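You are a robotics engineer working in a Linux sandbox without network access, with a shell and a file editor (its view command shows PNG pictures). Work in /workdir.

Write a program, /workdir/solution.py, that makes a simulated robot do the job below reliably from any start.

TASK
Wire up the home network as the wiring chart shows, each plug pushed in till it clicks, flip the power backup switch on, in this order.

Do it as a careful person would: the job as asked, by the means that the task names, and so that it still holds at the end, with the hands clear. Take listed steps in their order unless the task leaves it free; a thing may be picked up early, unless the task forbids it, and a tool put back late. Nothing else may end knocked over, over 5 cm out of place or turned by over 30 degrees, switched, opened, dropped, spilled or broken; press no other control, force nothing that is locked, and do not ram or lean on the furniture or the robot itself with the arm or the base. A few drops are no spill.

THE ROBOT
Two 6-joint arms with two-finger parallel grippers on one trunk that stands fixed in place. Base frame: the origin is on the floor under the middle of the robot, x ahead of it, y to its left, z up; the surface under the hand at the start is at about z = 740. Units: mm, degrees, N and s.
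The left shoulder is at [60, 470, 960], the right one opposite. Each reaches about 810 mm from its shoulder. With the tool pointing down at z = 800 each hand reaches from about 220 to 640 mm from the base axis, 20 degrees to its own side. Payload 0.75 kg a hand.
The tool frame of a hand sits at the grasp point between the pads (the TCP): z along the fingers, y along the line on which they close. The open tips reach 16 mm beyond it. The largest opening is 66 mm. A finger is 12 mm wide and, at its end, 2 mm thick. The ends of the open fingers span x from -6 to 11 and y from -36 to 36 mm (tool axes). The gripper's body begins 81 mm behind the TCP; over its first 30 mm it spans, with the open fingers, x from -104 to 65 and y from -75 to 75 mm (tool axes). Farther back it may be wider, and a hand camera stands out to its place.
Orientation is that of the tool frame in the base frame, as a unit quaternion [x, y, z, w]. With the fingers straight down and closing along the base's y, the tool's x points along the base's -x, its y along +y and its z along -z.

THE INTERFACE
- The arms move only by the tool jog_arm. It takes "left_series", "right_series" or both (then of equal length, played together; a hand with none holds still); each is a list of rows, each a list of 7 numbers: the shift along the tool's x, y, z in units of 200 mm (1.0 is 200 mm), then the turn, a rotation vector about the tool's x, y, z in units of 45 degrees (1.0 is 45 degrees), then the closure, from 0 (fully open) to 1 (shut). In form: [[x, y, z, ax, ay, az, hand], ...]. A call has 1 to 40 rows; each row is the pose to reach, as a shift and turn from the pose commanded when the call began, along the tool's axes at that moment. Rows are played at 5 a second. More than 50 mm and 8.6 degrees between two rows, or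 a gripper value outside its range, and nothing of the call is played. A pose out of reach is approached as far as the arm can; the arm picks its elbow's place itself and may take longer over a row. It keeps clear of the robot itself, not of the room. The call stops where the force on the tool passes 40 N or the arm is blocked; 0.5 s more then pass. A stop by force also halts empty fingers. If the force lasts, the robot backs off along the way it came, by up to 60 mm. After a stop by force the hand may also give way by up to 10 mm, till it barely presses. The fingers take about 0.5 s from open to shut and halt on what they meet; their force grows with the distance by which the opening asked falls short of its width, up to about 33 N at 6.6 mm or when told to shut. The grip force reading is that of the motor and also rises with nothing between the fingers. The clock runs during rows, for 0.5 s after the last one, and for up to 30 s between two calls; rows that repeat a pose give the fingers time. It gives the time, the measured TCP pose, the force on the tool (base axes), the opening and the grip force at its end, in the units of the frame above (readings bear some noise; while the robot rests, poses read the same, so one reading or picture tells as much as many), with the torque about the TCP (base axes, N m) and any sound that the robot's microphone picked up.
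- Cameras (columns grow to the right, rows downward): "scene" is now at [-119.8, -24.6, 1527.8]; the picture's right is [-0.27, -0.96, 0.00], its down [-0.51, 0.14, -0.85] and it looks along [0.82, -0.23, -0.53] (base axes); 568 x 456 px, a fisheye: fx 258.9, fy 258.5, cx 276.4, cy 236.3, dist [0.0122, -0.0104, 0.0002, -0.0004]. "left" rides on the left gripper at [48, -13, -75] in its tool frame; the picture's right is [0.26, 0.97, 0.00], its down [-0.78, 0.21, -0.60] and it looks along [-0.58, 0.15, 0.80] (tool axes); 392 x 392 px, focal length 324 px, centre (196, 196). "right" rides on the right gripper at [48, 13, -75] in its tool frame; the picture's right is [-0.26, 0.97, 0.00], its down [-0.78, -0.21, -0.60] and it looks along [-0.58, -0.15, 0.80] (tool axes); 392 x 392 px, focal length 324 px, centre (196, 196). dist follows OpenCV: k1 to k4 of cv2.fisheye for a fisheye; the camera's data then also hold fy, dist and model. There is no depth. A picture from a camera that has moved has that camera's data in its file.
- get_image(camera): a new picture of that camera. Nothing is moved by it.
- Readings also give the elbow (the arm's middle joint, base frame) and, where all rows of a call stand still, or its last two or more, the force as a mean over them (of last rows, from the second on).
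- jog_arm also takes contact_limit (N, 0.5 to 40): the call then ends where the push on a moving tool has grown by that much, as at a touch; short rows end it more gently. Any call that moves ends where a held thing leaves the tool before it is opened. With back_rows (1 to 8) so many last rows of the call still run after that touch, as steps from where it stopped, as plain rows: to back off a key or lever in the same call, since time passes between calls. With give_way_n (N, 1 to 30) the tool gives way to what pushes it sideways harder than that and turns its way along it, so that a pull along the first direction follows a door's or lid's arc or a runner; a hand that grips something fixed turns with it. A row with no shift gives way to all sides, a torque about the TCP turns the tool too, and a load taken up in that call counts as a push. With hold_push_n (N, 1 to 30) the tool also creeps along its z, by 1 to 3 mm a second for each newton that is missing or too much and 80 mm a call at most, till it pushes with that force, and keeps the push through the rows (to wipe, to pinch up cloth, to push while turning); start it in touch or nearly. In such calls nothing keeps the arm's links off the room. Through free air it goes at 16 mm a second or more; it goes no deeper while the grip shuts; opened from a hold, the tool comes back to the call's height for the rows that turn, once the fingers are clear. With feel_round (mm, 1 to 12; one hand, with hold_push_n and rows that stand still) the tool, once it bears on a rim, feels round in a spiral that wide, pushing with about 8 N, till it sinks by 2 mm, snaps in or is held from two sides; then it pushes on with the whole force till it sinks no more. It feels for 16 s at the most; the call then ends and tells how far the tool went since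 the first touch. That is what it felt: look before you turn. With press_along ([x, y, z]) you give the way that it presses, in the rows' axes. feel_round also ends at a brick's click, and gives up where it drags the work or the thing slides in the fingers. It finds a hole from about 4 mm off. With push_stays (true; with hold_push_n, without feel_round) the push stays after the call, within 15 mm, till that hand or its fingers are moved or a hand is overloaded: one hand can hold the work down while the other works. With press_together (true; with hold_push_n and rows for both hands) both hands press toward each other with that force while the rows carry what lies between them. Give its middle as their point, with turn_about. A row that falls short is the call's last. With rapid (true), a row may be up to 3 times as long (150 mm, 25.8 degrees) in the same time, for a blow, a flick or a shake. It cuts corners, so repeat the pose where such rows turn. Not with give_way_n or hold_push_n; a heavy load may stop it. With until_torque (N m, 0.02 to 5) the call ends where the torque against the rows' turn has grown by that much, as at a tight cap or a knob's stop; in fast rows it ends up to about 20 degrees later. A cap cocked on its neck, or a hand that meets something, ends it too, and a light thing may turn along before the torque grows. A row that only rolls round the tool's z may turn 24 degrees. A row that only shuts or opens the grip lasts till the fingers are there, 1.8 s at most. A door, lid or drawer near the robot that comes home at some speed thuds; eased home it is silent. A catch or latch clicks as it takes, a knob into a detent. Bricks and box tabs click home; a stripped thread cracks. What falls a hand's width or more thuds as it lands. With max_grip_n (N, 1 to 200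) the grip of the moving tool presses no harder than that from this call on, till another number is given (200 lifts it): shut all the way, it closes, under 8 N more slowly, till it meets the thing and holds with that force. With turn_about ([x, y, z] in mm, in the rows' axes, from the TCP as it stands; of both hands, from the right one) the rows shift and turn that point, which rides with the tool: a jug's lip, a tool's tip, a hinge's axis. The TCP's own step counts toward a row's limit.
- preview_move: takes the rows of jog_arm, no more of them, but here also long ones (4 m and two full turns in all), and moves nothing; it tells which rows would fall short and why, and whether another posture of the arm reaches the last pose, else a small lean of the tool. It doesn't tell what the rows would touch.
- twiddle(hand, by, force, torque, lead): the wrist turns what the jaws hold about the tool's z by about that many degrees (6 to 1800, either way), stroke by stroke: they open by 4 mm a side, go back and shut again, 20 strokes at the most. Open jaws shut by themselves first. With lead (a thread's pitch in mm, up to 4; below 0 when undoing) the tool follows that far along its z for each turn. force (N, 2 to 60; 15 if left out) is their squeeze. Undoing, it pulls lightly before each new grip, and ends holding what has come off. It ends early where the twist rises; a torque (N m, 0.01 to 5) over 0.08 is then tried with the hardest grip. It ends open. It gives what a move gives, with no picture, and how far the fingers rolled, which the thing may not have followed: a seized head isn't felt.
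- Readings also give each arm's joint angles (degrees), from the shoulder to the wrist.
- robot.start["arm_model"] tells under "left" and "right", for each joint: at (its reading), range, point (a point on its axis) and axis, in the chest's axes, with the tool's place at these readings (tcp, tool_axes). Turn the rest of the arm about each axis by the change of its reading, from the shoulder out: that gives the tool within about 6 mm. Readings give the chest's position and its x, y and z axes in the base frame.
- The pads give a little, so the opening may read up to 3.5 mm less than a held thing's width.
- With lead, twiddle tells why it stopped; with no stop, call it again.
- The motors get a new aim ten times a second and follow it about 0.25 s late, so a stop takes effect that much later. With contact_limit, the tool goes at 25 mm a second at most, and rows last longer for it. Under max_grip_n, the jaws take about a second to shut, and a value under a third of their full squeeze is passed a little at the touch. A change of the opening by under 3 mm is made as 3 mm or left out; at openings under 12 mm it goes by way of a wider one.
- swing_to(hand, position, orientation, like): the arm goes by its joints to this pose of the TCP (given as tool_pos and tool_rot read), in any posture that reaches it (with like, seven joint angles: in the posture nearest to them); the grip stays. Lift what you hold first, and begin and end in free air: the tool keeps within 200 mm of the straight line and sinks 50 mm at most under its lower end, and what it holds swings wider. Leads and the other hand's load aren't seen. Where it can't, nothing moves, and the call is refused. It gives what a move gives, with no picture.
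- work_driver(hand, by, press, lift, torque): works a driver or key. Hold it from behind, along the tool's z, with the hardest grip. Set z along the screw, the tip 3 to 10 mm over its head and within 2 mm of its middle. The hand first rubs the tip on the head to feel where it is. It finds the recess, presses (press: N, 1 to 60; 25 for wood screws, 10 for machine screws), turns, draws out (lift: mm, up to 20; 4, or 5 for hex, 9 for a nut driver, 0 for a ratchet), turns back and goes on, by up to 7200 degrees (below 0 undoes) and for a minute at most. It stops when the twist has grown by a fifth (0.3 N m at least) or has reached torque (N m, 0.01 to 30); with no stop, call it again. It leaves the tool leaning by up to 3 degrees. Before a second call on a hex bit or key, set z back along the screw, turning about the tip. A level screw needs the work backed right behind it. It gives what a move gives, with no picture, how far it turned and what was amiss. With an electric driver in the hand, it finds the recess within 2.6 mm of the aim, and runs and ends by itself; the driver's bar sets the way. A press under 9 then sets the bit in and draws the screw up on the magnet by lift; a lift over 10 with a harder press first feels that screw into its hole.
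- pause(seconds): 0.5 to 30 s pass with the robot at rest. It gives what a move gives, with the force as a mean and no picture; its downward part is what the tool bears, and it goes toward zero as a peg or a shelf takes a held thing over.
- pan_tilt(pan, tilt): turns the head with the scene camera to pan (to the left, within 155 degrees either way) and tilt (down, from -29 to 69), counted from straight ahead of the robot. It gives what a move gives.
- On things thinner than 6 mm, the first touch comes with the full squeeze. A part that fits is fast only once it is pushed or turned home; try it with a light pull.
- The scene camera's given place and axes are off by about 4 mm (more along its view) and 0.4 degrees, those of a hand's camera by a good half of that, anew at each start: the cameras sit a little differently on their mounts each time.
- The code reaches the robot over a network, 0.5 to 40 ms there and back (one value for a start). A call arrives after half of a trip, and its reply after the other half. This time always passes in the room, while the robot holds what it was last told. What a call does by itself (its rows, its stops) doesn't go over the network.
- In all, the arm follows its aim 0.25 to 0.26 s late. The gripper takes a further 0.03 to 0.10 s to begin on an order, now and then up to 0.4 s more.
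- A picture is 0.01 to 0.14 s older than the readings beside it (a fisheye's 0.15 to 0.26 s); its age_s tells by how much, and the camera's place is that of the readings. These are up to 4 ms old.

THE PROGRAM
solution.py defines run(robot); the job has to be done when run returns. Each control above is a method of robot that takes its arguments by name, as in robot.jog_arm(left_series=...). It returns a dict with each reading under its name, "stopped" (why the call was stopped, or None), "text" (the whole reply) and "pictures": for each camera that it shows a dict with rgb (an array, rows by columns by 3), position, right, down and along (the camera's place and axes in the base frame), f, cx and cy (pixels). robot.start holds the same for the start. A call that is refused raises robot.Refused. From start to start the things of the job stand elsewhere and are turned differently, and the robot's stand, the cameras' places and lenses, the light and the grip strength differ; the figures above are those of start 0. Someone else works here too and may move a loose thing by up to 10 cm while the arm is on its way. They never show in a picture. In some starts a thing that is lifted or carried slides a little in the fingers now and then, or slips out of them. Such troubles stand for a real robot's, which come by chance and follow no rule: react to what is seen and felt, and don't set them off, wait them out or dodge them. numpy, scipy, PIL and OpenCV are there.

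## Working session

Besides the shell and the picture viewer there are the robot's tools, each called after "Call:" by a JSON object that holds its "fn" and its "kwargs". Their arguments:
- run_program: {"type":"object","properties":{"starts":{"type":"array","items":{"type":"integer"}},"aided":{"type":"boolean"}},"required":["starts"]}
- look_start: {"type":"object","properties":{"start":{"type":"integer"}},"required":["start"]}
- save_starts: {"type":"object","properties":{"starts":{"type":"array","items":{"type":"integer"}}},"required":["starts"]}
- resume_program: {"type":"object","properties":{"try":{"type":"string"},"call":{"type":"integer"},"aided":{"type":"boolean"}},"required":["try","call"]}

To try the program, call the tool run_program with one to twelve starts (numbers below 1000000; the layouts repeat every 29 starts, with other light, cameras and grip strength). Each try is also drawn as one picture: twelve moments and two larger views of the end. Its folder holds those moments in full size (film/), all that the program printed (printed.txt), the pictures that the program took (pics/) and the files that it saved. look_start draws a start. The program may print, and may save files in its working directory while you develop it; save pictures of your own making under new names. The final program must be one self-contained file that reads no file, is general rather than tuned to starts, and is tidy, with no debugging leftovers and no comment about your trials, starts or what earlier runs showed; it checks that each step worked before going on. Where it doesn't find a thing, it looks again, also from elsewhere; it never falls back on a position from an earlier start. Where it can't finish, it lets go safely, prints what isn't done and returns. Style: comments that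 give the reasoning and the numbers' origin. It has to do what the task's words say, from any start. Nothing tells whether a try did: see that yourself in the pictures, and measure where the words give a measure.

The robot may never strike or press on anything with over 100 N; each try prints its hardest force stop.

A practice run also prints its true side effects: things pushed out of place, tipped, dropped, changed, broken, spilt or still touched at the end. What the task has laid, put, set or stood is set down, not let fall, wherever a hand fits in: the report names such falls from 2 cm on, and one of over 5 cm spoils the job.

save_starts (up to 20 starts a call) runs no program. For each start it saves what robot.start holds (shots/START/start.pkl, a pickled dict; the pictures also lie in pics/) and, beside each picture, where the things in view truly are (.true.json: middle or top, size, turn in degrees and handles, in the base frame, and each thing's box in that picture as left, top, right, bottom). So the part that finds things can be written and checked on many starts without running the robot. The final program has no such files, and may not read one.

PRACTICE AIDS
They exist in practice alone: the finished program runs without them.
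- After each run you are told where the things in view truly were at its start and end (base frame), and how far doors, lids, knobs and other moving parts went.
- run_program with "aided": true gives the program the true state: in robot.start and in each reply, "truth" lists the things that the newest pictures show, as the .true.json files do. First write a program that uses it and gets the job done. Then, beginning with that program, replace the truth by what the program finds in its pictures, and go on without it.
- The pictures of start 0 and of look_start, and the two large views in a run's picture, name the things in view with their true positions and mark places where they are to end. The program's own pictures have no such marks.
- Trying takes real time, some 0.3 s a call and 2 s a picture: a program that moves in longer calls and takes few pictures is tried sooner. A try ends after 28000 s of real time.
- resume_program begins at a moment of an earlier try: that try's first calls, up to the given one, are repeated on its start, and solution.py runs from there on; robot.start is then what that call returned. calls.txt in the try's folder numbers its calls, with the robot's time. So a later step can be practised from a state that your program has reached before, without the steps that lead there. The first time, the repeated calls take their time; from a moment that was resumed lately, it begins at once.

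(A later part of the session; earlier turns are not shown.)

```bash
cd /workdir; cat src/p3_plugs.py src/p4_plan.py
```

```text
# ------------------------------------------------------------------------------------------------
# Seeing plugs and leads
# ------------------------------------------------------------------------------------------------
# A plug is a rounded box with a metal nose in front and a tapered sleeve behind.  Its frame sits in
# the middle of the box, with x toward the nose.  Sizes come from silhouettes in close pictures.
Shape = namedtuple('Shape', 'width height rounding nose')
SHAPES = {'net': Shape(14, 13, 1.5, 13), 'usb': Shape(16, 10.4, 1.5, 9),
          'dc': Shape(11.4, 11.4, 2.7, 10), 'jack': Shape(10, 10, 2.6, 14)}
BODY, SLEEVE, CABLE = 28.0, 10.0, 4.5
# Each colour relative to the wood, in the plane of log(red / green) and log(blue / green): the
# sector that it falls in (degrees) and how far out it lies.  Shade moves a pixel little in there.
TINTS = {'yellow': (-120, -68, .75), 'orange': (-68, 25, .58), 'purple': (35, 98, .93),
         'blue': (98, 160, 1.15), 'green': (160, 240, .92)}
GREY = np.float32([-.17, .34])  # where black plastic and bare metal lie in that plane
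PLAN = np.stack(np.mgrid[-342:10, -455:465], -1)        # the table before the row, mm by mm
ALONG = np.arange(-22, 27, 2)   # stations along a plug at which its surroundings are noted

# A loose plug: the free room to its left and right, and whether a cable lies over it, by station.
Sighting = namedtuple('Sighting', 'colour pose room covered view')


def shape_of(colour):
    return SHAPES[CHART[colour][0]]


def ramp(value, low, high):
    return np.clip((value - low) / (high - low), 0, 1)


def lattice(xs, ys, zs):
    return np.stack(np.meshgrid(xs, ys, zs, indexing='ij'), -1).reshape(-1, 3).astype(float)


def plan_at(height):
    return np.dstack([PLAN, np.full(PLAN.shape[:2], height)])


@cache
def solids(colour):
    """Point clouds whose convex hulls are a plug's body, sleeve and nose."""
    shape = shape_of(colour)
    ball = lattice(*[[-1, -.45, -.01, .01, .45, 1]] * 3)
    ball = ball[np.abs(ball).max(1) == 1]
    core = np.array([BODY, shape.width, shape.height]) / 2 - shape.rounding
    body = np.sign(ball) * core + shape.rounding * ball / np.linalg.norm(ball, axis=1)[:, None]
    around = np.linspace(0, 2 * np.pi, 24, endpoint=False)
    sleeve = [np.c_[x + 0 * around, radius * np.cos(around), radius * np.sin(around)]
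              for x, radius in ((-BODY / 2, 4.2), (-BODY / 2 - SLEEVE, 2.8))]
    y, z = np.divide(HOLES[CHART[colour][0]], 2)
    return body, np.vstack(sleeve), lattice([BODY / 2, BODY / 2 + shape.nose], [-y, y], [-z, z])


def silhouette(camera, colour, plug, margin):
    """The pixels that a plug covers, and those within a margin of them."""
    mask = np.zeros((PIXELS, PIXELS), np.uint8)
    for part in solids(colour):
        points = apply(plug, part)
        if apply(inverse(camera), points)[:, 2].min() > 10:
            fill(mask, cv2.convexHull(project(camera, points).astype(np.float32))[:, 0])
    return cv2.dilate(mask, np.ones((2 * margin + 1,) * 2)) > 0


def outside_by(pixels, cloud):
    """How far pixels lie outside the convex hull of a cloud of pixels (inside: below zero)."""
    hull = cloud[cv2.convexHull(cloud.astype(np.float32), returnPoints=False)[:, 0]]
    edge = np.roll(hull, -1, 0) - hull
    normal = edge[:, ::-1] * [1, -1] / (np.linalg.norm(edge, axis=1)[:, None] + 1e-9)
    return (pixels @ normal.T - (cloud @ normal.T).max(0)).max(1)


class View:
    """A hand picture with its camera's pose, sorted into the leads' colours.

    Only the known pixels count: those not hidden by the fingers or by plugs in their sockets.
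    """

    def __init__(self, rgb, camera, known, holding=False):
        self.camera, self.known, self.holding = camera, known, holding
        way = PIXEL_RAYS @ camera[:3, :3].T
        spot = camera[:3, 3] + way * (camera[2, 3] / np.maximum(-way[..., 2:], 1e-3))
        # The wood reaches from the table's near edge to the board and to the next bench.
        self.table = known & (spot[..., 0] > -342) & (spot[..., 0] < 2) & (spot[..., 1] > -455)
        smooth = cv2.GaussianBlur(rgb.astype(np.float32), (0, 0), .7) + 8     # 8 tames dark noise
        wood = np.median(smooth[self.table if self.table.sum() > 2000 else known], 0)
        light = np.log(smooth / wood)
        tint = light[..., ::2] - light[..., 1:2]
        hue = (np.degrees(np.arctan2(tint[..., 1], tint[..., 0])) + 120) % 360 - 120
        depth = np.hypot(tint[..., 0], tint[..., 1])
        self.share = {colour: ramp(depth / full, .1, .9) * ramp(hue, low - 6, low + 6)
                      * ramp(hue, high + 6, high - 6) for colour, (low, high, full) in TINTS.items()}
        coloured = np.max(list(self.share.values()), 0)
        # Black plastic may be glossy and shaded wood dark, so black is told by its lack of the
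        # wood's warmth.  The wood's own is found by closing over anything narrower than 24 mm.
        warmth = np.exp(light[..., ::2] - GREY) @ np.float32([1, -1])
        size = int(np.clip(24 * FOCAL / camera[2, 3], 15, 91)) | 1
        around = cv2.morphologyEx(cv2.blur(warmth * (known & (coloured < .3)), (3, 3)),
                                  cv2.MORPH_CLOSE, np.ones((size, size)))
        self.share['black'] = (ramp(warmth / np.maximum(around, .05), .85, -.05)
                               * ramp(cv2.dilate(coloured, None), .8, .55)
                               * ramp(light[..., 1], .05, -.2))     # metal is brighter than wood
        # From near, the shade beside a cable is half black; from afar, so is a black cable.
        black = np.interp(camera[2, 3], (180, 280), (.75, .45))
        self.lead = {colour: share > (black if colour == 'black' else .5)
                     for colour, share in self.share.items()}

    def foreign(self, colour, margin=2):
        """Pixels of other leads, which may lie over a plug of this colour."""
        others = np.max([self.share[name] for name in TINTS if name != colour], 0)
        return cv2.dilate((others > .6).astype(np.uint8), np.ones((2 * margin + 1,) * 2)) > 0

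    def usable(self, colour):
        """The pixels that tell where a plug is; only a held one is seen against the devices."""
        return (self.known if self.holding else self.table) & ~self.foreign(colour)

    def at(self, image, points):
        """An image of this view, read where a 2-D array of points in the row frame appears."""
        return sample(image.astype(np.float32), project(self.camera, points))

    def shows(self, plug):
        """Whether a plug lying there would be in full view, and from steep enough above."""
        way = plug[:3, 3] - self.camera[:3, 3]
        extent = apply(plug, lattice(np.arange(-28, 23, 4), [-9, 0, 9], [0]))
        return self.at(self.known, extent[None]).mean() > .9 and np.hypot(*way[:2]) < -1.7 * way[2]

    def scale(self, plug):
        """Pixels per mm at a plug."""
        return FOCAL / np.linalg.norm(plug[:3, 3] - self.camera[:3, 3])

    def outside(self, pixels, plug, *parts):
        return np.min([outside_by(pixels, project(self.camera, apply(plug, part)))
                       for part in parts], 0)

    def near_body(self, pixels, colour, plug, margin):
        """The pixels around a plug's body; the far end of the sleeve, where the cable goes on,
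        is left out."""
        body, _, nose = solids(colour)
        scale = self.scale(plug)
        pixels = pixels[np.abs(pixels - project(self.camera, plug[:3, 3])).max(1) < 32 * scale]
        near = self.outside(pixels, plug, np.vstack([body, (-BODY / 2 - 4, 0, 0)])) < margin * scale
        if colour == 'black':           # the metal nose may look black as well
            near &= self.outside(pixels, plug, nose + [3, 0, 0]) > .5 * scale
        return pixels[near]

    def outline(self, colour):
        """The places between pixels at which a colour ends, other than behind something."""
        share, known = self.share[colour], self.usable(colour)
        edges = []
        for s, k, order in ((share, known, 1), (share.T, known.T, -1)):
            row, column = np.nonzero(((s[:, 1:] > .5) != (s[:, :-1] > .5)) & k[:, 1:] & k[:, :-1])
            a, b = s[row, column], s[row, column + 1]
            edges.append(np.c_[column + (.5 - a) / (b - a), row][:, ::order])
        return np.vstack(edges)

    def agreement(self, colour, plug):
        """How well a plug in this pose agrees with the picture, from 0 to 1."""
        pixels = self.near_body(np.argwhere(self.usable(colour)[::2, ::2])[:, ::-1] * 2, colour, plug, 3)
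        model = self.outside(pixels, plug, *solids(colour)[:2]) < 0
        seen = self.share[colour][pixels[:, 1], pixels[:, 0]] > .5
        # At least 160 square mm of it have to show; a pixel here stands for four.
        return (model & seen).sum() / max((model | seen).sum(), 40 * self.scale(plug) ** 2)

    def loose_plugs(self, colour):
        """The plugs of a colour that lie on the table."""
        shape = shape_of(colour)
        signs = (2 * ramp(self.share[colour], .35, .6) - 1) * self.usable(colour)
        plan = self.at(signs, plan_at(shape.height / 2))
        # Only a plug is 7 mm wide; there its pattern is tried in all directions: the colour on
        # the body and behind it, none of it beside the body and ahead of it.
        spots = np.argwhere(cv2.blur(plan, (7, 7))[::2, ::2] > .7)[:2000] * 2
        if not len(spots):
            return []
        w = shape.width / 2
        zones = [(np.arange(-12, 13, 2), np.linspace(1.5 - w, w - 1.5, 4), .4),
                 (np.arange(-32, -15, 2), [-1, 1], .15), (np.arange(20, 33, 2), [-3, 0, 3], -.25),
                 (np.arange(-22, 12, 4), [-w - 4, w + 4], -.2)]
        pattern = np.vstack([lattice(xs, ys, [weight / len(xs) / len(ys)]) for xs, ys, weight in zones])
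        yaws = np.arange(-180, 180, 10)
        scores = np.array([sample(plan, (spots[:, None] + pattern[:, :2] @ turn(z=yaw)[:2, :2].T)
                                  [..., ::-1]) @ pattern[:, 2] for yaw in yaws])
        fits, found = [], []
        while scores.max() > .5 and len(fits) < 12:
            k, n = np.unravel_index(scores.argmax(), scores.shape)
            guess = pose((*PLAN[tuple(spots[n])], 0), turn(z=yaws[k]))
            plug, agreement = fit_lying(colour, [self], guess, lean=2)
            fits.append((agreement + scores[k, n] / 2, agreement, plug))
            scores[np.ix_(np.cos(np.radians(yaws - yaws[k])) > 0,
                          np.linalg.norm(spots - spots[n], axis=1) < 12)] = 0
        spine = lattice(np.arange(-14, 15, 2), [0], [0])
        for _, agreement, plug in sorted(fits, key=lambda fit: -fit[0]):
            if agreement > .7 and all(np.linalg.norm(apply(inverse(other) @ plug, spine) / [17, 7, 99],
                                                     axis=1).min() > 1 for other in found):
                found.append(plug)
        return [self.sighting(colour, plug) for plug in found if self.shows(plug)]

    def sighting(self, colour, plug):
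        shape = shape_of(colour)
        others = (np.any(list(self.lead.values()), 0) & self.table
                  & ~silhouette(self.camera, colour, plug, 2))
        flat = pose((*plug[:2, 3], 0), turn(z=heading(plug)))
        away = np.arange(15)
        room = []
        for side in (1, -1):
            flank = apply(flat, lattice(ALONG, side * (shape.width / 2 + away), [CABLE / 2]))
            taken = self.at(others, flank.reshape(len(ALONG), -1, 3)) > .5
            taken = taken[:, 1:] & taken[:, :-1]        # anything thinner is a rim of shadow
            room.append(np.where(taken.any(1), taken.argmax(1), away[-1]))
        top = lattice(np.minimum(ALONG, BODY / 2 + shape.nose - 2), [-3, 0, 3], [shape.height + 1])
        # Sleeve and nose are thin, so a cable that passes under them shows right beside them.
        top[np.abs(top[:, 0]) > BODY / 2] *= (1, 0, .65)
        top = apply(flat, top).reshape(len(ALONG), -1, 3)
        covered = self.at(self.foreign(colour, 0), top).max(1) > .5
        if colour != 'black':           # near the nose, black can't be told from its metal
            covered |= (self.at(self.lead['black'], top).max(1) > .5) & (ALONG < BODY / 2 - 3)
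        return Sighting(colour, plug, np.array(room), covered, self)


def fit_plug(colour, views, place, prior, sigma, reach=3.0):
    """Fits the numbers that place() makes a pose of to a plug's outline in some views.

    The prior may be up to `reach` mm off.  Returns the pose and its agreement with the pictures.
    """
    parts, outlines = solids(colour)[:2], [view.outline(colour) for view in views]
    # Blur and shade swell or shrink an outline by about half a pixel; that is fitted along.
    x = prior = np.r_[prior, np.zeros(len(views))]
    sigma = np.r_[sigma, np.full(len(views), .5)]
    coarse = np.array([1, .7, .5, .35]) * reach * views[-1].scale(place(*x[:6]))
    for margin, scales in ((reach + 4, coarse), (4, (1.5, 1, .7, .7))):
        near = [view.near_body(outline, colour, place(*x[:6]), margin)
                for view, outline in zip(views, outlines)]

        def residuals(x):
            return np.concatenate([view.outside(pixels, place(*x[:6]), *parts) - swell
                                   for view, pixels, swell in zip(views, near, x[6:])])

        # Neighbouring points of an outline share their errors: all together count as some 30.
        weight = np.sqrt(30 * len(views) / (sum(map(len, near)) + 1))
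        x = robust_fit(residuals, x, prior, sigma * weight, scales)
    plug = place(*x[:6])
    return plug, np.mean([view.agreement(colour, plug) for view in views])


def fit_lying(colour, views, guess, lean, roll=0.0):
    """Fits a loose plug.  Its cable may hold it tilted by about `lean`, and rolled by twice that."""
    def resting(x, y, lift, roll, tilt, yaw):
        axes = turn(z=yaw) @ turn(y=tilt) @ turn(x=roll)
        lowest = (np.vstack(solids(colour)) @ axes[2]).min()
        return pose((x, y, max(lift, lift / 10) - lowest), axes)     # it can't sink into the table

    return fit_plug(colour, views, resting, (*guess[:2, 3], 0, roll, 0, heading(guess)),
                    (5, 5, lean / 8, 2 * lean, lean, 10))


def fit_held(colour, view, plug, doubt=1.5):
    """Fits a plug in the fingers.  One picture tells little about its distance, so that is kept."""
    sight = apply(inverse(plug), view.camera[:3, 3])
    axes = turn(y=np.degrees(np.arctan2(sight[0], sight[2])))
    return fit_plug(colour, [view], lambda *x: plug @ pose(axes @ x[:3], turn(*x[3:])), np.zeros(6),
                    (doubt, .5, doubt / 10, .5, doubt, 1.5), 2 * doubt)


def fit_seated(colour, view, plug):
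    """How far a plug is drawn out of the socket in which it had this pose, and the agreement."""
    # A glossy device mirrors the plug and makes it look longer, so its front end is left out.
    front, view = np.zeros((PIXELS, PIXELS), np.uint8), copy(view)
    fill(front, project(view.camera, apply(plug, [(7, -25, 0), (7, 25, 0), (50, 25, 0), (50, -25, 0)])))
    view.known = view.known & (front == 0)

    def hanging(gap, y, z, *angles):    # the farther out it is, the more it can turn in the mouth
        return plug @ pose((BODY / 2, y, z), turn(*angles)) @ pose((-BODY / 2 - gap, 0, 0))

    # The fit finds only a pose near its start.  The plug is taken to be out only if that fits better.
    fits = [(*fit_plug(colour, [view], hanging, (gap, 0, 0, 0, 0, 0),
                       (3, 1, .3, 1, 1 + gap / 2, 1 + gap), 4), gap) for gap in (0, 5, 9)]
    seen, agreement, _ = max(fits, key=lambda fit: fit[1] - .005 * fit[2])
    return -(inverse(plug) @ seen)[0, 3], agreement

# ------------------------------------------------------------------------------------------------
# Planning grasps
# ------------------------------------------------------------------------------------------------
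# At a pitch of 22 the fingers' front edges are upright and stay clear of a device's front; at 42
# the back of the hand is still 15 mm over the cables.  The more pitch, the farther the reach; near
# the shoulder it takes less, or the wrist would be straight.
PITCHES = (22, 26, 30, 34, 38, 42, 14)
HANGING = {'dc': 360, 'jack': 420}      # held this high, a lead's other end is off the table
# A way to take a plug.  With no socket it serves only to lay the plug down in a better place.
Grasp = namedtuple('Grasp', 'cost arm tool opening socket')


def home(socket):
    """The pose of a plug that is pushed home: its body touches the device."""
    return pose((-BODY / 2, SOCKET_Y[socket], SOCKET_Z))


def outward(colour, socket):
    """1 for the left one of a lead's two sockets, -1 for the right one."""
    return 1 if socket == CHART[colour][1] else -1


def hanging_place(end, side):
    """The y at which a lead is let down, to be laid out toward y = end: 290 mm before that, but
    within the free part of the table."""
    return np.clip(end - 290 * side, -400, 400)


def landing(end, side):
    """Where that lead's free end comes to lie."""
    return np.array([-200, hanging_place(end, side) + 100 * side])


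def keyed(colour):
    return CHART[colour][0] in ('net', 'usb')


def hold(colour, pitch, along=0.0):
    """The tool in the frame of a plug, with the fingertips 1.2 mm over the plug's underside."""
    tips = apply(tool_pose((0, 0, 0), 0, pitch), FINGER[2:4])
    return tool_pose((along - tips[:, 0].mean(), 0,
                      1.2 - shape_of(colour).height / 2 - tips[:, 2].min()), 0, pitch)


def lowest_tip(tool, opening):
    return min(apply(tool, finger_outline(opening, side)[1:4])[:, 2].min() for side in (-1, 1))


def roll_of(plug):
    return np.degrees(np.arctan2(plug[2, 1], plug[2, 2]))


def hand_points(opening):
    """Points on the fingers and on the gripper's body, in tool axes, from the description."""
    fingers = [lattice(np.linspace(-2 - 35 * t, TIP_BACK + 19.5 * t, 3),
                       np.outer([-1, 1], opening / 2 + np.array([0, 2.1 + 40 * t])).ravel(),
                       [TIP_Z - (TIP_Z + 81) * t]) for t in np.linspace(0, 1, 14)]
    body = lattice(np.linspace(-104, 68, 9), np.linspace(-75, 75, 9), [-78, -111])
    return np.vstack(fingers + [body])


def obstacles(sockets):
    """Boxes (low and high corner) that the hand keeps out of, given the sockets that hold plugs."""
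    boxes = [[(0, d.y - d.width / 2, 0), (d.depth, d.y + d.width / 2, BOARD + d.height + 3)]
             for d in DEVICES.values()]
    boxes += [[(4, -438, 0), (115, 338, BOARD)],
              [(85, -90, 0), (115, 90, 135)],           # the router's aerials
              [(135, -999, 0), (999, 999, 400)],        # the chart behind the row
              [(-400, 465, 0), (135, 999, 65)]]         # other people's things to the left
    boxes += [[(-BODY - SLEEVE, SOCKET_Y[s] - 8, SOCKET_Z - 7), (0, SOCKET_Y[s] + 8, SOCKET_Z + 7)]
              for s in sockets]
    return np.array(boxes, float)


def collides(tool, opening, boxes, margin=2.0):
    points = apply(tool, hand_points(opening))[:, None]
    return bool(((points > boxes[:, 0] - margin) & (points < boxes[:, 1] + margin)).all(-1).any())


def finger_places(sighting):
    """Where the fingers may come down: cost, place along the plug, height, room left and right."""
    places, covered = [], sighting.covered
    pinned = covered[ALONG < -8].any() and covered[ALONG > 8].any()     # it can't slip out either way
    for along in (0, -3, 3, -6, 6, -9):
        under = (ALONG >= along - 10) & (ALONG <= along + 7)    # a finger's length at cable height
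        room = sighting.room[:, under].min(1)
        cost = abs(along) / 20 + 6 * (covered[under].any() or pinned) + covered.any()
        if room.min() >= 4:     # enough for the tip, whose slanted back then pushes a cable away
            places.append((cost + max(0, 9 - room.min()) / 4, along, 1.2, np.clip(room - 2, 2, 8)))
        places.append((cost + 3 - room.min() / 10, along, CABLE + .7, np.array([5, 5])))
    return places


def tool_at(sighting, pitch, along, low, room):
    """The tool's pose and opening for taking a plug, with the fingertips `low` over the table."""
    shape, roll = shape_of(sighting.colour), roll_of(sighting.pose)
    # The fingers right a plug that is rolled by 20 degrees but jam on its corners from 30 on, so
    # the hand leans by the rest; at 40 degrees the gripper's body comes down to the cables.
    lean = np.sign(roll) * np.clip(abs(roll) - 18, 0, 40)
    rest = np.radians(abs(roll - lean))
    room = np.minimum(room, max(4, 8 - abs(lean) / 2))
    opening = shape.width * np.cos(rest) + (shape.height - 2 * shape.rounding) * np.sin(rest) + room.sum()
    frame = sighting.pose @ pose(axes=turn(x=lean - roll)) @ pose((0, (room[0] - room[1]) / 2, 0))
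    tool = frame @ hold(sighting.colour, pitch, along)
    return pose(frame[:3, 2] / frame[2, 2] * max(0, low - lowest_tip(tool, opening))) @ tool, opening


# ------------------------------------------------------------------------------------------------
# Planning to drag a lead
# ------------------------------------------------------------------------------------------------
# A loose lead lies as a U.  Pinched at its bend and dragged, it follows like a trailer.
# A Drag holds the bend's places, how far the U has turned at each, and how far it is pushed together.
Drag = namedtuple('Drag', 'places turns squeeze')
EDGE = -330                     # the bend stays on the table, whose near edge is at -348


def on_plan(image, places, outside=0.0):
    """A map of the table, read at an array of places."""
    return sample(image.astype(np.float32), (np.atleast_2d(places) - PLAN[0, 0])[None, :, ::-1], outside)[0]


def widened(mask, by):
    return cv2.distanceTransform(np.uint8(mask < .5), cv2.DIST_L2, 3) <= by


def under_loop(colour):
    """The part of the table that a lead hangs over when both its ends are plugged in."""
    left, right = (SOCKET_Y[socket] for socket in CHART[colour][1:])
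    # Finished loops reach 165 to 195 mm out from the row, and bulge to a width of 90 mm at least.
    size = (190, max(45, (left - right) / 2))
    inside = ((np.abs(PLAN - [0, (left + right) / 2]) / size) ** 2.5).sum(-1) < 1
    # Near the row the cables are high, where the fingers are 30 mm wider than at their tips.
    return inside | (PLAN[..., 0] > -100) & (PLAN[..., 1] < left + 35) & (PLAN[..., 1] > right - 35)


def cable_behind(trace, plug):
    """Places 5 mm apart along the first 150 mm of a plug's cable, and its direction at each.

    Where another lead hides the cable, it is taken to run straight on.
    """
    places, yaws = [apply(plug, (-BODY / 2 - SLEEVE, 0, 0))[:2]], [heading(plug) + 180]
    bends = np.arange(-30, 31, 5)
    for _ in range(30):
        ways = toward(yaws[-1] + bends)
        probes = places[-1] + ways[:, None] * np.arange(3, 19, 2)[:, None]
        seen = on_plan(trace, probes.reshape(-1, 2)).reshape(len(bends), -1).mean(1)
        best = np.argmax(seen - np.abs(bends) / 150)
        places.append(places[-1] + 5 * ways[best])
        yaws.append(yaws[-1] + .7 * bends[best])
    count = 1 + np.flatnonzero(np.r_[True, on_plan(trace, places)[1:] > .5])[-1]
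    return np.array(places[:count]), np.array(yaws[:count])


def drags(bend, front):
    """Ways to drag a U by its bend: back along its length, and then to either side."""
    length = np.linalg.norm(front - bend)
    ahead = (front - bend) / length
    for x, aside in lattice(EDGE + np.array([0, 25, 50, 80]), np.arange(-330, 331, 30), [0])[:, :2]:
        corner = bend - ahead * max(0, bend[0] - x) / max(.7, ahead[0])
        places = np.vstack([np.linspace(bend, corner, 8)[:-1], np.linspace(corner, (x, corner[1] + aside), 25)])
        turns, squeeze, trailing = [], 0, front
        for place in places:
            way = trailing - place
            squeeze = max(squeeze, length - np.linalg.norm(way))
            trailing = place + way * min(1, length / np.linalg.norm(way))
            turns.append(np.degrees(np.arctan2(way @ [-ahead[1], ahead[0]], way @ ahead)))
        yield Drag(places, np.array(turns), squeeze)


def dragged(points, drag, k=-1):
    """Where points of the U are at a step of the drag."""
    return drag.places[k] + (points - drag.places[0]) @ turn(z=drag.turns[k])[:2, :2].T


def pinch(place, yaw, pitch, lean):
    """The tool with its fingertips on the table at a place, leaning toward the row by `lean`."""
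    tool = pose(axes=turn(y=lean)) @ tool_pose((0, 0, 0), yaw, pitch)
    lowest = min(apply(tool, FINGER[2:4]), key=lambda corner: corner[2])
    return pose((*place, 0) - lowest) @ tool
```

```bash
cd /workdir; sed -n 1,480p src/p5_job.py
```

```text
# ------------------------------------------------------------------------------------------------
# The job
# ------------------------------------------------------------------------------------------------
# The rocker switch, by triangulation: its near end, which is pressed for on, and the red mark on
# its far end when it is off and when it is on.
ROCKER, MARK_OFF, MARK_ON = np.array([(51, 160, 75), (66, 160, 74.2), (64, 160, 77.5)])
# A plug in the fingers: its pose in the tool frame, as last seen and when the fingers had just
# shut; the socket that it is meant for; and its pose where it was taken.
Held = namedtuple('Held', 'colour pose gripped socket origin')


class Job:
    def __init__(self, robot):
        self.robot = robot
        self.arms = [Arm(robot, hand, pose()) for hand in ('left', 'right')]
        self.active = None
        self.middle = 0.0               # the row's y straight ahead of the robot
        self.seated = {}                # socket: colour
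        self.loose = []                 # Sightings
        self.traces = {colour: np.zeros(PLAN.shape[:2], np.float32) for colour in CHART}
        self.bad_pinches = []           # places at which a cable could not be gripped
        self.held = None
        self.switched = False

    # ---- getting to know the place

    def prepare(self):
        """Finds the row, then lets each arm learn its errors from pictures of it."""
        for arm in self.arms:           # out of the scene camera's way
            arm.move(tool_pose((300, 420 * arm.side, TABLE_Z + 310)))
        for pan, tilt in ((0, 48), (-15, 40), (15, 55)):
            self.robot.pan_tilt(pan=pan, tilt=tilt)
            row, score = find_row(self.robot.get_image(camera='scene')['pictures']['scene'])
            if score > .6:
                break
        else:
            raise Setback('the row of devices was not found')
        self.middle = -row[1, 3]
        for arm in self.arms:
            arm.row = row
            arm.adopt(arm.errors)
        for arm in self.arms[::-1]:
            self.use(arm)
            self.calibrate(arm)

    def calibrate(self, arm):
        # From high and safe to low and close, with all joints at various angles.
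        views = [tool_pose((x, self.middle + y * arm.side, z), yaw * arm.side, pitch)
                 for x, y, z, yaw, pitch in (
                     (-150, 250, 170, 0, 10), (-100, 330, 130, -25, 5), (-110, 300, 70, -20, 30),
                     (-80, 200, 65, 20, 20), (-140, 130, 120, 25, 25), (-90, 60, 110, -20, 25),
                     (-60, 30, 60, 0, 35), (-160, 50, 70, -15, 20))]
        arm.move(views[0])
        pictures = []
        for opening in (30, FULL_OPENING):
            arm.grip(opening)
            pictures.append((arm.picture(), arm.opening))
        arm.measure_mount(pictures)
        for view in views:
            arm.move(view)
            arm.orient(arm.picture(), arm.unhidden())
        if len(arm.fixes) < 5:
            raise Setback(f'the {arm.hand} hand could not make out the row')

    def park(self, arm):
        arm.travel(tool_pose((-220, self.middle + 420 * arm.side, 250)))

    def use(self, arm):
        """Only one arm works at a time; the other waits high up on its own side."""
        if self.active not in (None, arm):
            self.park(self.active)
        self.active = arm

    # ---- looking

    def observe(self, sockets_too=False):
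        """Takes a picture with the working hand, and learns from the row in it."""
        arm = self.active
        rgb, known = arm.picture(), arm.unhidden()
        for socket, colour in self.seated.items():
            known &= ~silhouette(arm.camera, colour, home(socket), 4)
        own = self.held and silhouette(arm.camera, self.held.colour, arm.tool @ self.held.pose, 8)
        arm.orient(rgb, known & ~own if self.held else known)
        return View(rgb, arm.camera, arm.unhidden() if sockets_too else known, sockets_too or bool(self.held))

    def face(self, point, distance, yaws=(0,), arms=None, steepest=-20):
        """Brings a hand's camera over a point, as steeply as it can be.  Tells whether one can."""
        arms = arms or sorted(self.arms, key=lambda arm: -arm.side * (point[1] - self.middle))
        for pitch, turned, arm in ((p, y, a) for p in range(steepest, 41, 10) for a in arms
                                   for y in (*yaws, -25 * a.side)):
            tool = tool_pose((0, 0, 0), turned, pitch)
            # The fingers hide the lower part of the picture, so the point goes above its middle.
            tool = pose(point - apply(tool @ arm.mount, (0, -.1 * distance, distance))) @ tool
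            if tool[2, 3] > 65 and arm.reaches(tool) and not collides(
                    tool, FULL_OPENING, obstacles(self.seated), 12):
                self.use(arm)
                arm.travel(tool)
                if arm.opening < 50:
                    arm.grip(FULL_OPENING)
                return True
        return False

    def look(self, point, *how):
        """Looks down on a point and notes what lies around it.  Returns the View, or None."""
        if not self.face(np.array(point, float), *how):
            return None
        view = self.observe()
        seen = view.at(view.table, plan_at(CABLE)) > .9
        for colour, trace in self.traces.items():
            trace[seen] = view.at(view.lead[colour], plan_at(CABLE))[seen]
        found = [plug for colour in CHART if self.open_sockets(colour)
                 for plug in view.loose_plugs(colour)]
        self.loose = found + [old for old in self.loose if not view.shows(old.pose) and not any(
            new.colour == old.colour and np.linalg.norm((new.pose - old.pose)[:2, 3]) < 25
            for new in found)]
        return view

    def open_sockets(self, colour):
        return [socket for socket in CHART[colour][1:] if socket not in self.seated]

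    def anchors(self, colour):
        """The places where a lead's cable comes out of its seated plugs."""
        return [np.array([-BODY - SLEEVE, SOCKET_Y[socket]])
                for socket in CHART[colour][1:] if socket in self.seated]

    def sighted(self, colour):
        return [plug for plug in self.loose if plug.colour == colour]

    def forget(self, colour):
        self.loose = [plug for plug in self.loose if plug.colour != colour]
        self.traces[colour][:] = 0

    def missing(self, colour):
        return len(self.sighted(colour)) < len(self.open_sockets(colour))

    def search(self, colour, places):
        """Looks at one place after another till no loose plug of this colour is missing."""
        for x, y in places:
            if self.missing(colour):
                self.look((x, y, 0), 290)

    def sweep(self, colour, yaw):
        """Searches the whole table, first along the lead's cable and before its socket."""
        self.forget(colour)
        socket = np.linalg.norm(PLAN - (-130, SOCKET_Y[self.open_sockets(colour)[0]]), axis=-1) < 2
        unseen = (np.abs(PLAN - (-170, 5)) < (155, 435)).all(-1)
        for _ in range(20):
            if not (self.missing(colour) and unseen.any()):
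                return
            away = cv2.distanceTransform(np.uint8((self.traces[colour] < .5) & ~socket), cv2.DIST_L2, 3)
            x, y = PLAN[unseen][away[unseen].argmin()]
            unseen &= np.linalg.norm(PLAN - (x, y), axis=-1) > 50
            view = self.look((np.clip(x, -250, -60), y, 0), 290, [yaw])
            if view:                    # a plug is found only where 30 mm show all round it
                hidden = view.at(view.known, plan_at(CABLE)) < .9
                unseen &= widened(hidden, 30) | (np.linalg.norm(PLAN - view.camera[:2, 3], axis=-1) > 300)

    def survey(self):
        # Pictures from 290 mm span 340 mm, so places 150 mm apart show everything twice.
        for y in np.arange(370, -400, -150):
            for x in (-250, -115):
                self.look((x, y, 0), 290)

    def course(self, colour):
        """The places that a lead covers: the largest patch of its colour, bridged where others
        cross it.  That leaves out shadows which pass for black."""
        mask = cv2.morphologyEx((self.traces[colour] > .5).astype(np.uint8), cv2.MORPH_OPEN, np.ones((2, 2)))
        labels = cv2.connectedComponents(cv2.dilate(mask, np.ones((17, 17))))[1] * mask
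        return PLAN[labels == np.bincount(labels[labels > 0], minlength=2)[1:].argmax() + 1]

    def clutter(self, colour):
        """A map of what is in a lead's way: the other leads, and all under the finished ones."""
        others = sum(trace for name, trace in self.traces.items() if name != colour)
        loops = [under_loop(name) for name in CHART if name != colour and not self.open_sockets(name)]
        return np.clip(others + sum(loops), 0, 1)

    # ---- dragging leads into the open

    def open_end(self, colour):
        """The place midway between a loose lead's plugs."""
        plugs, course = [plug.pose[:2, 3] for plug in self.sighted(colour)], self.course(colour)
        return np.mean(plugs if len(plugs) == 2 else course[course[:, 0] > course[:, 0].max() - 50], 0)

    def pinch_pose(self, arm, yaw, pitch, place, leans):
        """The hand on a cable; near the robot it has to lean away from the trunk.  Or None."""
        tools = (pinch(place, yaw, pitch, lean) for lean in leans)
        return next((tool for tool in tools if arm.reaches(tool, WRIST_REACH - 10)
                     and not collides(tool, 20, obstacles(self.seated))), None)

    def ways_to_pinch(self, place, direction, arms):
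        """The arms, yaws and pitches with which a cable can be pinched, best first."""
        # Of the two ways round, the hand takes the one that points away from its own side.
        ways = [(arm, wrapped(2 * (direction + 70 * arm.side)) / 2 - 70 * arm.side, pitch)
                for pitch in (0, 20, -20, 35)
                for arm in sorted(arms, key=lambda arm: -arm.side * (place[1] - self.middle))]
        # Leaning by more than 10 degrees, the upper finger would pass over the cable.
        return [way for way in ways if self.pinch_pose(*way, place, (0, 10)) is not None]

    def pinches(self, colour, merit):
        """Places to pinch a cable and its direction there, best first.

        Their merit is given for each place of the lead's course, as mm from its ends.
        """
        course = self.course(colour)
        if len(course) < 400:           # less than a third of a lead
            return
        merit = (merit - 400 * on_plan(cv2.blur(self.clutter(colour), (25, 25)), course)
                 - 5 * np.maximum(0, EDGE - course[:, 0]))
        for place in self.bad_pinches:
            merit[np.linalg.norm(course - place, axis=1) < 15] = 0
        while merit.max() > 80:         # nearer to an end, the lead no longer follows as a whole
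            near = np.linalg.norm(course - course[merit.argmax()], axis=1) < 11
            merit[near] = 0
            place = course[near].mean(0)
            along = np.linalg.svd(course[near] - place)[2][0]
            yield place, np.degrees(np.arctan2(along[1], along[0]))

    def useful_drags(self, colour, bend, avoid):
        """The drags that leave a lead's plugs easier to take than now, best first.

        The lead has to get off the places that are marked in the map `avoid`.
        """
        course, front, clutter = self.course(colour), self.open_end(colour), self.clutter(colour)
        away = np.linalg.norm(course - bend, axis=1)
        ends = course[away > min(np.linalg.norm(front - bend), away.max()) - 35]
        crowding, others = cv2.blur(clutter, (41, 41)), widened(clutter, 12)
        sockets = np.array([(0, SOCKET_Y[socket]) for socket in CHART[colour][1:]])
        _, helper, pitch = self.inserters(colour, CHART[colour][1])[0]

        def trouble(drag):
            plugs, whole = dragged(ends[::8], drag), dragged(course[::8], drag)
            middle = dragged(front, drag)
            pointing = middle - drag.places[-1]
            tool = tool_pose((*plugs.mean(0), 20), np.degrees(np.arctan2(pointing[1], pointing[0])), pitch)
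            # When the first end is plugged in, the other one is pulled to within 220 mm of it.
            way = max(sockets - middle, key=np.linalg.norm)
            pulled = plugs + way * max(0, 1 - 220 / np.linalg.norm(way))
            return (30 * on_plan(crowding, plugs, 1).mean() + 6 * on_plan(clutter, whole, 1).mean()
                    + 2.5 * on_plan(crowding, pulled, 1).mean() + max(0, np.linalg.norm(way) - 270) / 60
                    + ramp(helper.stretch(tool), WRIST_REACH - 60, WRIST_REACH)
                    + 3 * ramp(plugs[:, 0].min(), EDGE + 70, EDGE + 20)
                    + min(5, on_plan(avoid, whole).sum()))

        def effort(drag):
            sweeping = np.mean([on_plan(others, dragged(course[::8], drag, k)).mean() for k in range(11, 32, 4)])
            return (1 + np.linalg.norm(np.diff(drag.places, axis=0), axis=1).sum() / 600
                    + drag.squeeze / 15 + 10 * sweeping)

        as_it_lies = trouble(Drag([bend], [0], 0))
        options = [(trouble(drag) + effort(drag), drag) for drag in drags(bend, front)]
        return [drag for cost, drag in sorted(options, key=lambda option: option[0])[:25] if cost < as_it_lies]

    def plan_drag(self, colour, avoid, arms):
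        """The arm and its poses for dragging a lead to a better place, or None."""
        if not len(self.course(colour)):
            return None
        away = np.linalg.norm(self.course(colour) - self.open_end(colour), axis=1)
        pinches = ((bend, self.ways_to_pinch(bend, direction, arms))
                   for bend, direction in self.pinches(colour, away))
        for bend, ways in islice((pinch for pinch in pinches if pinch[1]), 3):
            options = self.useful_drags(colour, bend, avoid)
            if not options:
                break
            for drag, (arm, yaw, pitch) in product(options, ways):
                tools = list(takewhile(lambda tool: tool is not None, (
                    self.pinch_pose(arm, yaw + drag.turns[k], pitch, drag.places[k], (0, 10, 20, 30))
                    for k in (31, 23, 15, 7, 0))))
                if len(tools) == 5:
                    return arm, tools[::-1]
        return None

    def draw_out(self, colour, avoid):
        """Drags a lead by its bend, if that helps.  Tells whether it touched the lead."""
        plan = self.plan_drag(colour, avoid, self.arms)
        if plan:
            arm, tools = plan
            self.look((*tools[0][:2, 3], 0), 220, [arm.yaw(tools[0])], [arm])
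            plan = self.plan_drag(colour, avoid, [arm])
        if plan is None:
            return False
        arm, tools = plan
        front = self.open_end(colour)
        end = self.drag(colour, arm, tools, 18)     # the fingertips pass over loose plugs
        plugs = apply(end @ inverse(tools[0]), (*front, 0))[:2]
        self.look((*(end[:2, 3] + 2 * plugs) / 3, 0), 290)
        self.look((*(2 * end[:2, 3] + plugs) / 3, 0), 290)
        self.search(colour, [plugs, front])
        return True

    def drag(self, colour, arm, tools, height):
        """Pinches a cable at the first pose and takes it through the others, lifted by `height`.

        Returns the pose at which it was let go.
        """
        try:
            self.hover(arm, tools[0], height + 12)
            self.come_down(Grasp(0, arm, pose((0, 0, -1)) @ tools[0], 18, None), CABLE + 3)
            arm.grip(0)
            if not 1 < arm.opening < CABLE + 2:
                raise Setback(f'the fingers closed to {arm.opening:.1f} mm on the cable')
            for tool in tools:
                if np.linalg.norm(difference(pose((0, 0, height)) @ tool, arm.tool)) > 10:
                    arm.move(pose((0, 0, height)) @ tool, step=12)
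            arm.move(pose((0, 0, 5)) @ tools[-1], step=5)
        except Setback as setback:
            print(f'{colour} lead: {setback}')
            self.bad_pinches.append(tools[0][:2, 3])
        end = arm.tool
        self.forget(colour)
        self.let_go()
        return end

    def make_room(self, colour, tries, mishaps):
        """Drags a lead into the open, or another one off its plugs.  Tells whether it did."""
        # Only a plug, or cables side by side, fill two thirds of such a square.
        plugs = cv2.blur(self.traces[colour], (13, 13)) > .67
        hampered = plugs & self.missing(colour)
        for plug in self.sighted(colour):
            # Dragging may tangle leads, so a plug that is only hemmed in is first tried from above.
            if min(place[0] for place in finger_places(plug)) > (2 if mishaps else 3.2):
                hampered |= np.linalg.norm(PLAN - plug.pose[:2, 3], axis=-1) < BODY / 2
        jobs = [] if keyed(colour) else [(colour, np.zeros_like(plugs))]
        jobs += [(other, widened(plugs, 25)) for other in CHART
                 if other != colour and (self.traces[other] * widened(hampered, 9)).sum() > 25]
        for name, avoid in jobs:
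            if len(self.open_sockets(name)) == 2 and tries[name] < 3:
                tries[name] += 1
                if self.draw_out(name, avoid):
                    return True
        return False

    # ---- getting past finished leads

    def finished(self):
        """A map of the leads that are plugged in at both ends."""
        return sum(trace * (not self.open_sockets(colour)) for colour, trace in self.traces.items())

    def loops_beside(self, socket):
        """The finished leads, but for those that hang round this socket."""
        return [colour for colour in CHART if not self.open_sockets(colour) and np.prod(
            [SOCKET_Y[end] - SOCKET_Y[socket] for end in CHART[colour][1:]]) > 0]

    def caught(self, plug, socket):
        """How far (mm) behind a plug's middle it or its cable last passes under such a lead, or 0.

        A plug that is carried off from there hooks that lead and pulls it out of its socket.
        """
        own = self.traces[plug.colour]
        places = cable_behind(own, plug.pose)[0]
        places = np.vstack([np.linspace(plug.pose[:2, 3], places[0], 24, False),
                            *np.linspace(places[:-1], places[1:], 5, False, axis=1)])
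        loops = sum((self.traces[colour] for colour in self.loops_beside(socket)), 0 * own)
        under = np.flatnonzero((on_plan(loops, places) > .5) & (on_plan(own, places) < .5))
        return under[-1] if len(under) > 1 else 0

    def tugs(self, plug, socket):
        """Pulls that bring a plug back to where its cable lies clear: place, direction and end."""
        places, yaws = cable_behind(self.traces[plug.colour], plug.pose)
        others = np.uint8(sum(self.traces.values()) > .5)
        cv2.polylines(others, [np.int32(places - PLAN[0, 0])[:, ::-1].copy()], False, 0, 10)
        behind = BODY / 2 + SLEEVE + 5 * np.arange(len(places))
        finished = self.finished()
        costs = (40 * on_plan(cv2.blur(np.float32(others), (31, 31)), places, 1) + behind / 80
                 + 3 * ramp(places[:, 0], -90, -40) + 9 * (on_plan(self.traces[plug.colour], places) < .5)
                 + 9 * on_plan(widened(finished, 14), places)
                 + 9 * (behind < max(self.caught(plug, socket), behind[0]) + 25))
        for place in self.bad_pinches:
            costs[np.linalg.norm(places - place, axis=1) < 15] = 9
        for k in takewhile(lambda k: costs[k] < 6, np.argsort(costs)):
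            # A cable that is taken over a finished lead, and runs on under it, hooks that lead.
            line = places[k] + toward(yaws[k]) * np.arange(min(behind[k] + 40, 145))[:, None]
            free = np.argmax(np.r_[on_plan(finished, line) > .5, True]) - 25
            end = places[k] + toward(yaws[k]) * free
            # The shortest leads are 335 mm long; a fifth of what is left has to stay slack.
            if free >= 40 and EDGE < end[0] < -60 and all(
                    np.linalg.norm(end - anchor)
                    < max(np.linalg.norm(places[k] - anchor), .8 * (335 - behind[k]))
                    for anchor in self.anchors(plug.colour)):
                yield places[k], yaws[k], end

    def swings(self, colour):
        """Pulls that swing a half-wired lead round its socket, so that its plug trails behind."""
        (anchor,), (socket,) = self.anchors(colour), self.open_sockets(colour)
        away = np.linalg.norm(self.course(colour) - anchor, axis=1)
        # Nearer to the socket than 230 mm, the cable may be off the table.
        for place, direction in self.pinches(colour, 230 - abs(away - 230)):
            end = anchor + .9 * turn(z=40 * outward(colour, socket))[:2, :2] @ (place - anchor)
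            yield place, direction, np.clip(end, (EDGE + 40, -400), (-120, 400))

    def plan_pull(self, pulls):
        """The arm and its poses for the first of these pulls that can be made, or None."""
        for place, direction, end in pulls:
            for way in self.ways_to_pinch(place, direction, self.arms):
                tools = [self.pinch_pose(*way, point, (0, 10)) for point in (place, end)]
                if tools[1] is not None:
                    return way[0], tools
        return None

    def pull(self, colour, pulls):
        """Moves a plug by pulling on its cable.  Tells whether it touched the lead."""
        places = [plug.pose[:2, 3] for plug in self.sighted(colour)]
        plan = self.plan_pull(pulls)
        if plan is None:
            return False
        arm, tools = plan
        self.drag(colour, arm, tools, 35)           # the fingertips pass over hanging cables
        self.look((*tools[0][:2, 3], 0), 290)
        self.search(colour, places + [tools[1][:2, 3]])
        return True

    def tug(self, plug, socket):
        self.look(apply(plug.pose, (-80, 0, 0)), 220)
        return self.pull(plug.colour, self.tugs(plug, socket))

    def swing(self, colour):
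        """Brings a plug to light that is hidden or hangs over the table's edge."""
        for place, _, _ in islice(self.swings(colour), 1):
            self.look((*place, 0), 220)
        return self.pull(colour, self.swings(colour))

    def carrying(self, place, yaw):
        """The hand's pose with the held plug's cable hanging down at a place, or as near it as the
        arm gets.  The cable's stiffness carries it 80 mm back; tipping the plug up adds reach."""
        arm = self.active
        for shift, share, tip in product(range(0, 501, 25), (1, .5, 0), (0, 20, 40)):
            plug = (pose(np.add(place, (0, shift * arm.side, 0)), turn(z=share * yaw))
                    @ pose((80 - .75 * tip, 0, 0), turn(y=-tip)))
            if arm.reaches(plug @ inverse(self.held.pose)):
                return plug @ inverse(self.held.pose)
        raise Setback('the lead can\'t be lifted out')

    def lift_out(self):
        """Lifts the held lead till it hangs free, which slips it out of the others and untwists it,
        and lays it out behind the finished ones.  Returns where its free end is to be expected."""
        arm, (colour, held, _, socket, origin) = self.active, self.held
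        height, side, end = HANGING[CHART[colour][0]], outward(colour, socket), SOCKET_Y[socket]
        if arm not in (way[1] for way in self.inserters(colour, socket)):
            side, end = -arm.side, self.middle - 150 * arm.side     # toward the other arm
        start = hanging_place(end, side)
        arm.travel(self.carrying((-240, origin[1, 3], height), 0), 70)
        arm.move(self.carrying((-270, start, height), 70 * side))
        arm.call('pause', seconds=3)    # the lead swings by 80 mm, and comes to rest in that time
        # Going aside about as fast as down, the hand lays the cable out without a coil.
        arm.move(self.carrying((-170, start + 260 * side, 75), 60 * side))
        self.held = self.held._replace(origin=arm.tool @ held)
        return landing(end, side)

    # ---- choosing

    def inserters(self, colour, socket):
        """The arms and pitches with which a plug can be pushed into a socket, best first."""
        ways = []
        for arm, pitch in product(self.arms, PITCHES):
            tool = home(socket) @ hold(colour, pitch)
            cost = abs(pitch - PITCHES[0]) / 100 + max(0, arm.stretch(tool) - 555) / 25
            if cost < 1.7 and arm.reaches(tool, 600) and not collides(tool, 20, obstacles([])):
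                ways.append((cost, arm, pitch))
        return sorted(ways, key=lambda way: way[0])

    def socket_for(self, plug):
        """The socket that a plug is to go to, and what that costs."""
        colour, sockets = plug.colour, self.open_sockets(plug.colour)
        rest = [other.pose[:2, 3] for other in self.sighted(colour)
                if other is not plug] or self.course(colour)
        if len(sockets) == 1 or not len(rest):
            return sockets[0], 3 * bool(self.caught(plug, sockets[0]))
        # A lead keeps the bend of its U, so the left end gets the left socket.  Otherwise the lead
        # is twisted, and then it rolls the other plug over or stands up in a coil.
        left = turn(z=heading(plug.pose))[:2, 1]
        side = np.copysign(1, (plug.pose[:2, 3] - np.mean(rest, 0)) @ left)
        socket = sockets[int(side < 0)]
        if CHART[colour][0] == 'jack':  # this lead is limp, and has no room beside the speaker
            return sockets[1], .5 * (side > 0)
        if self.liftable(colour):
            crowding = cv2.blur(self.clutter(colour), (101, 101))
            cramped = 290 - abs(SOCKET_Y[socket] - hanging_place(SOCKET_Y[socket], side))
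            return socket, 5 * on_plan(crowding, landing(SOCKET_Y[socket], side))[0] + cramped / 30
        crossing = ramp(side * (plug.pose[:2, 3] - home(socket)[:2, 3]) @ left, 0, 90)
```

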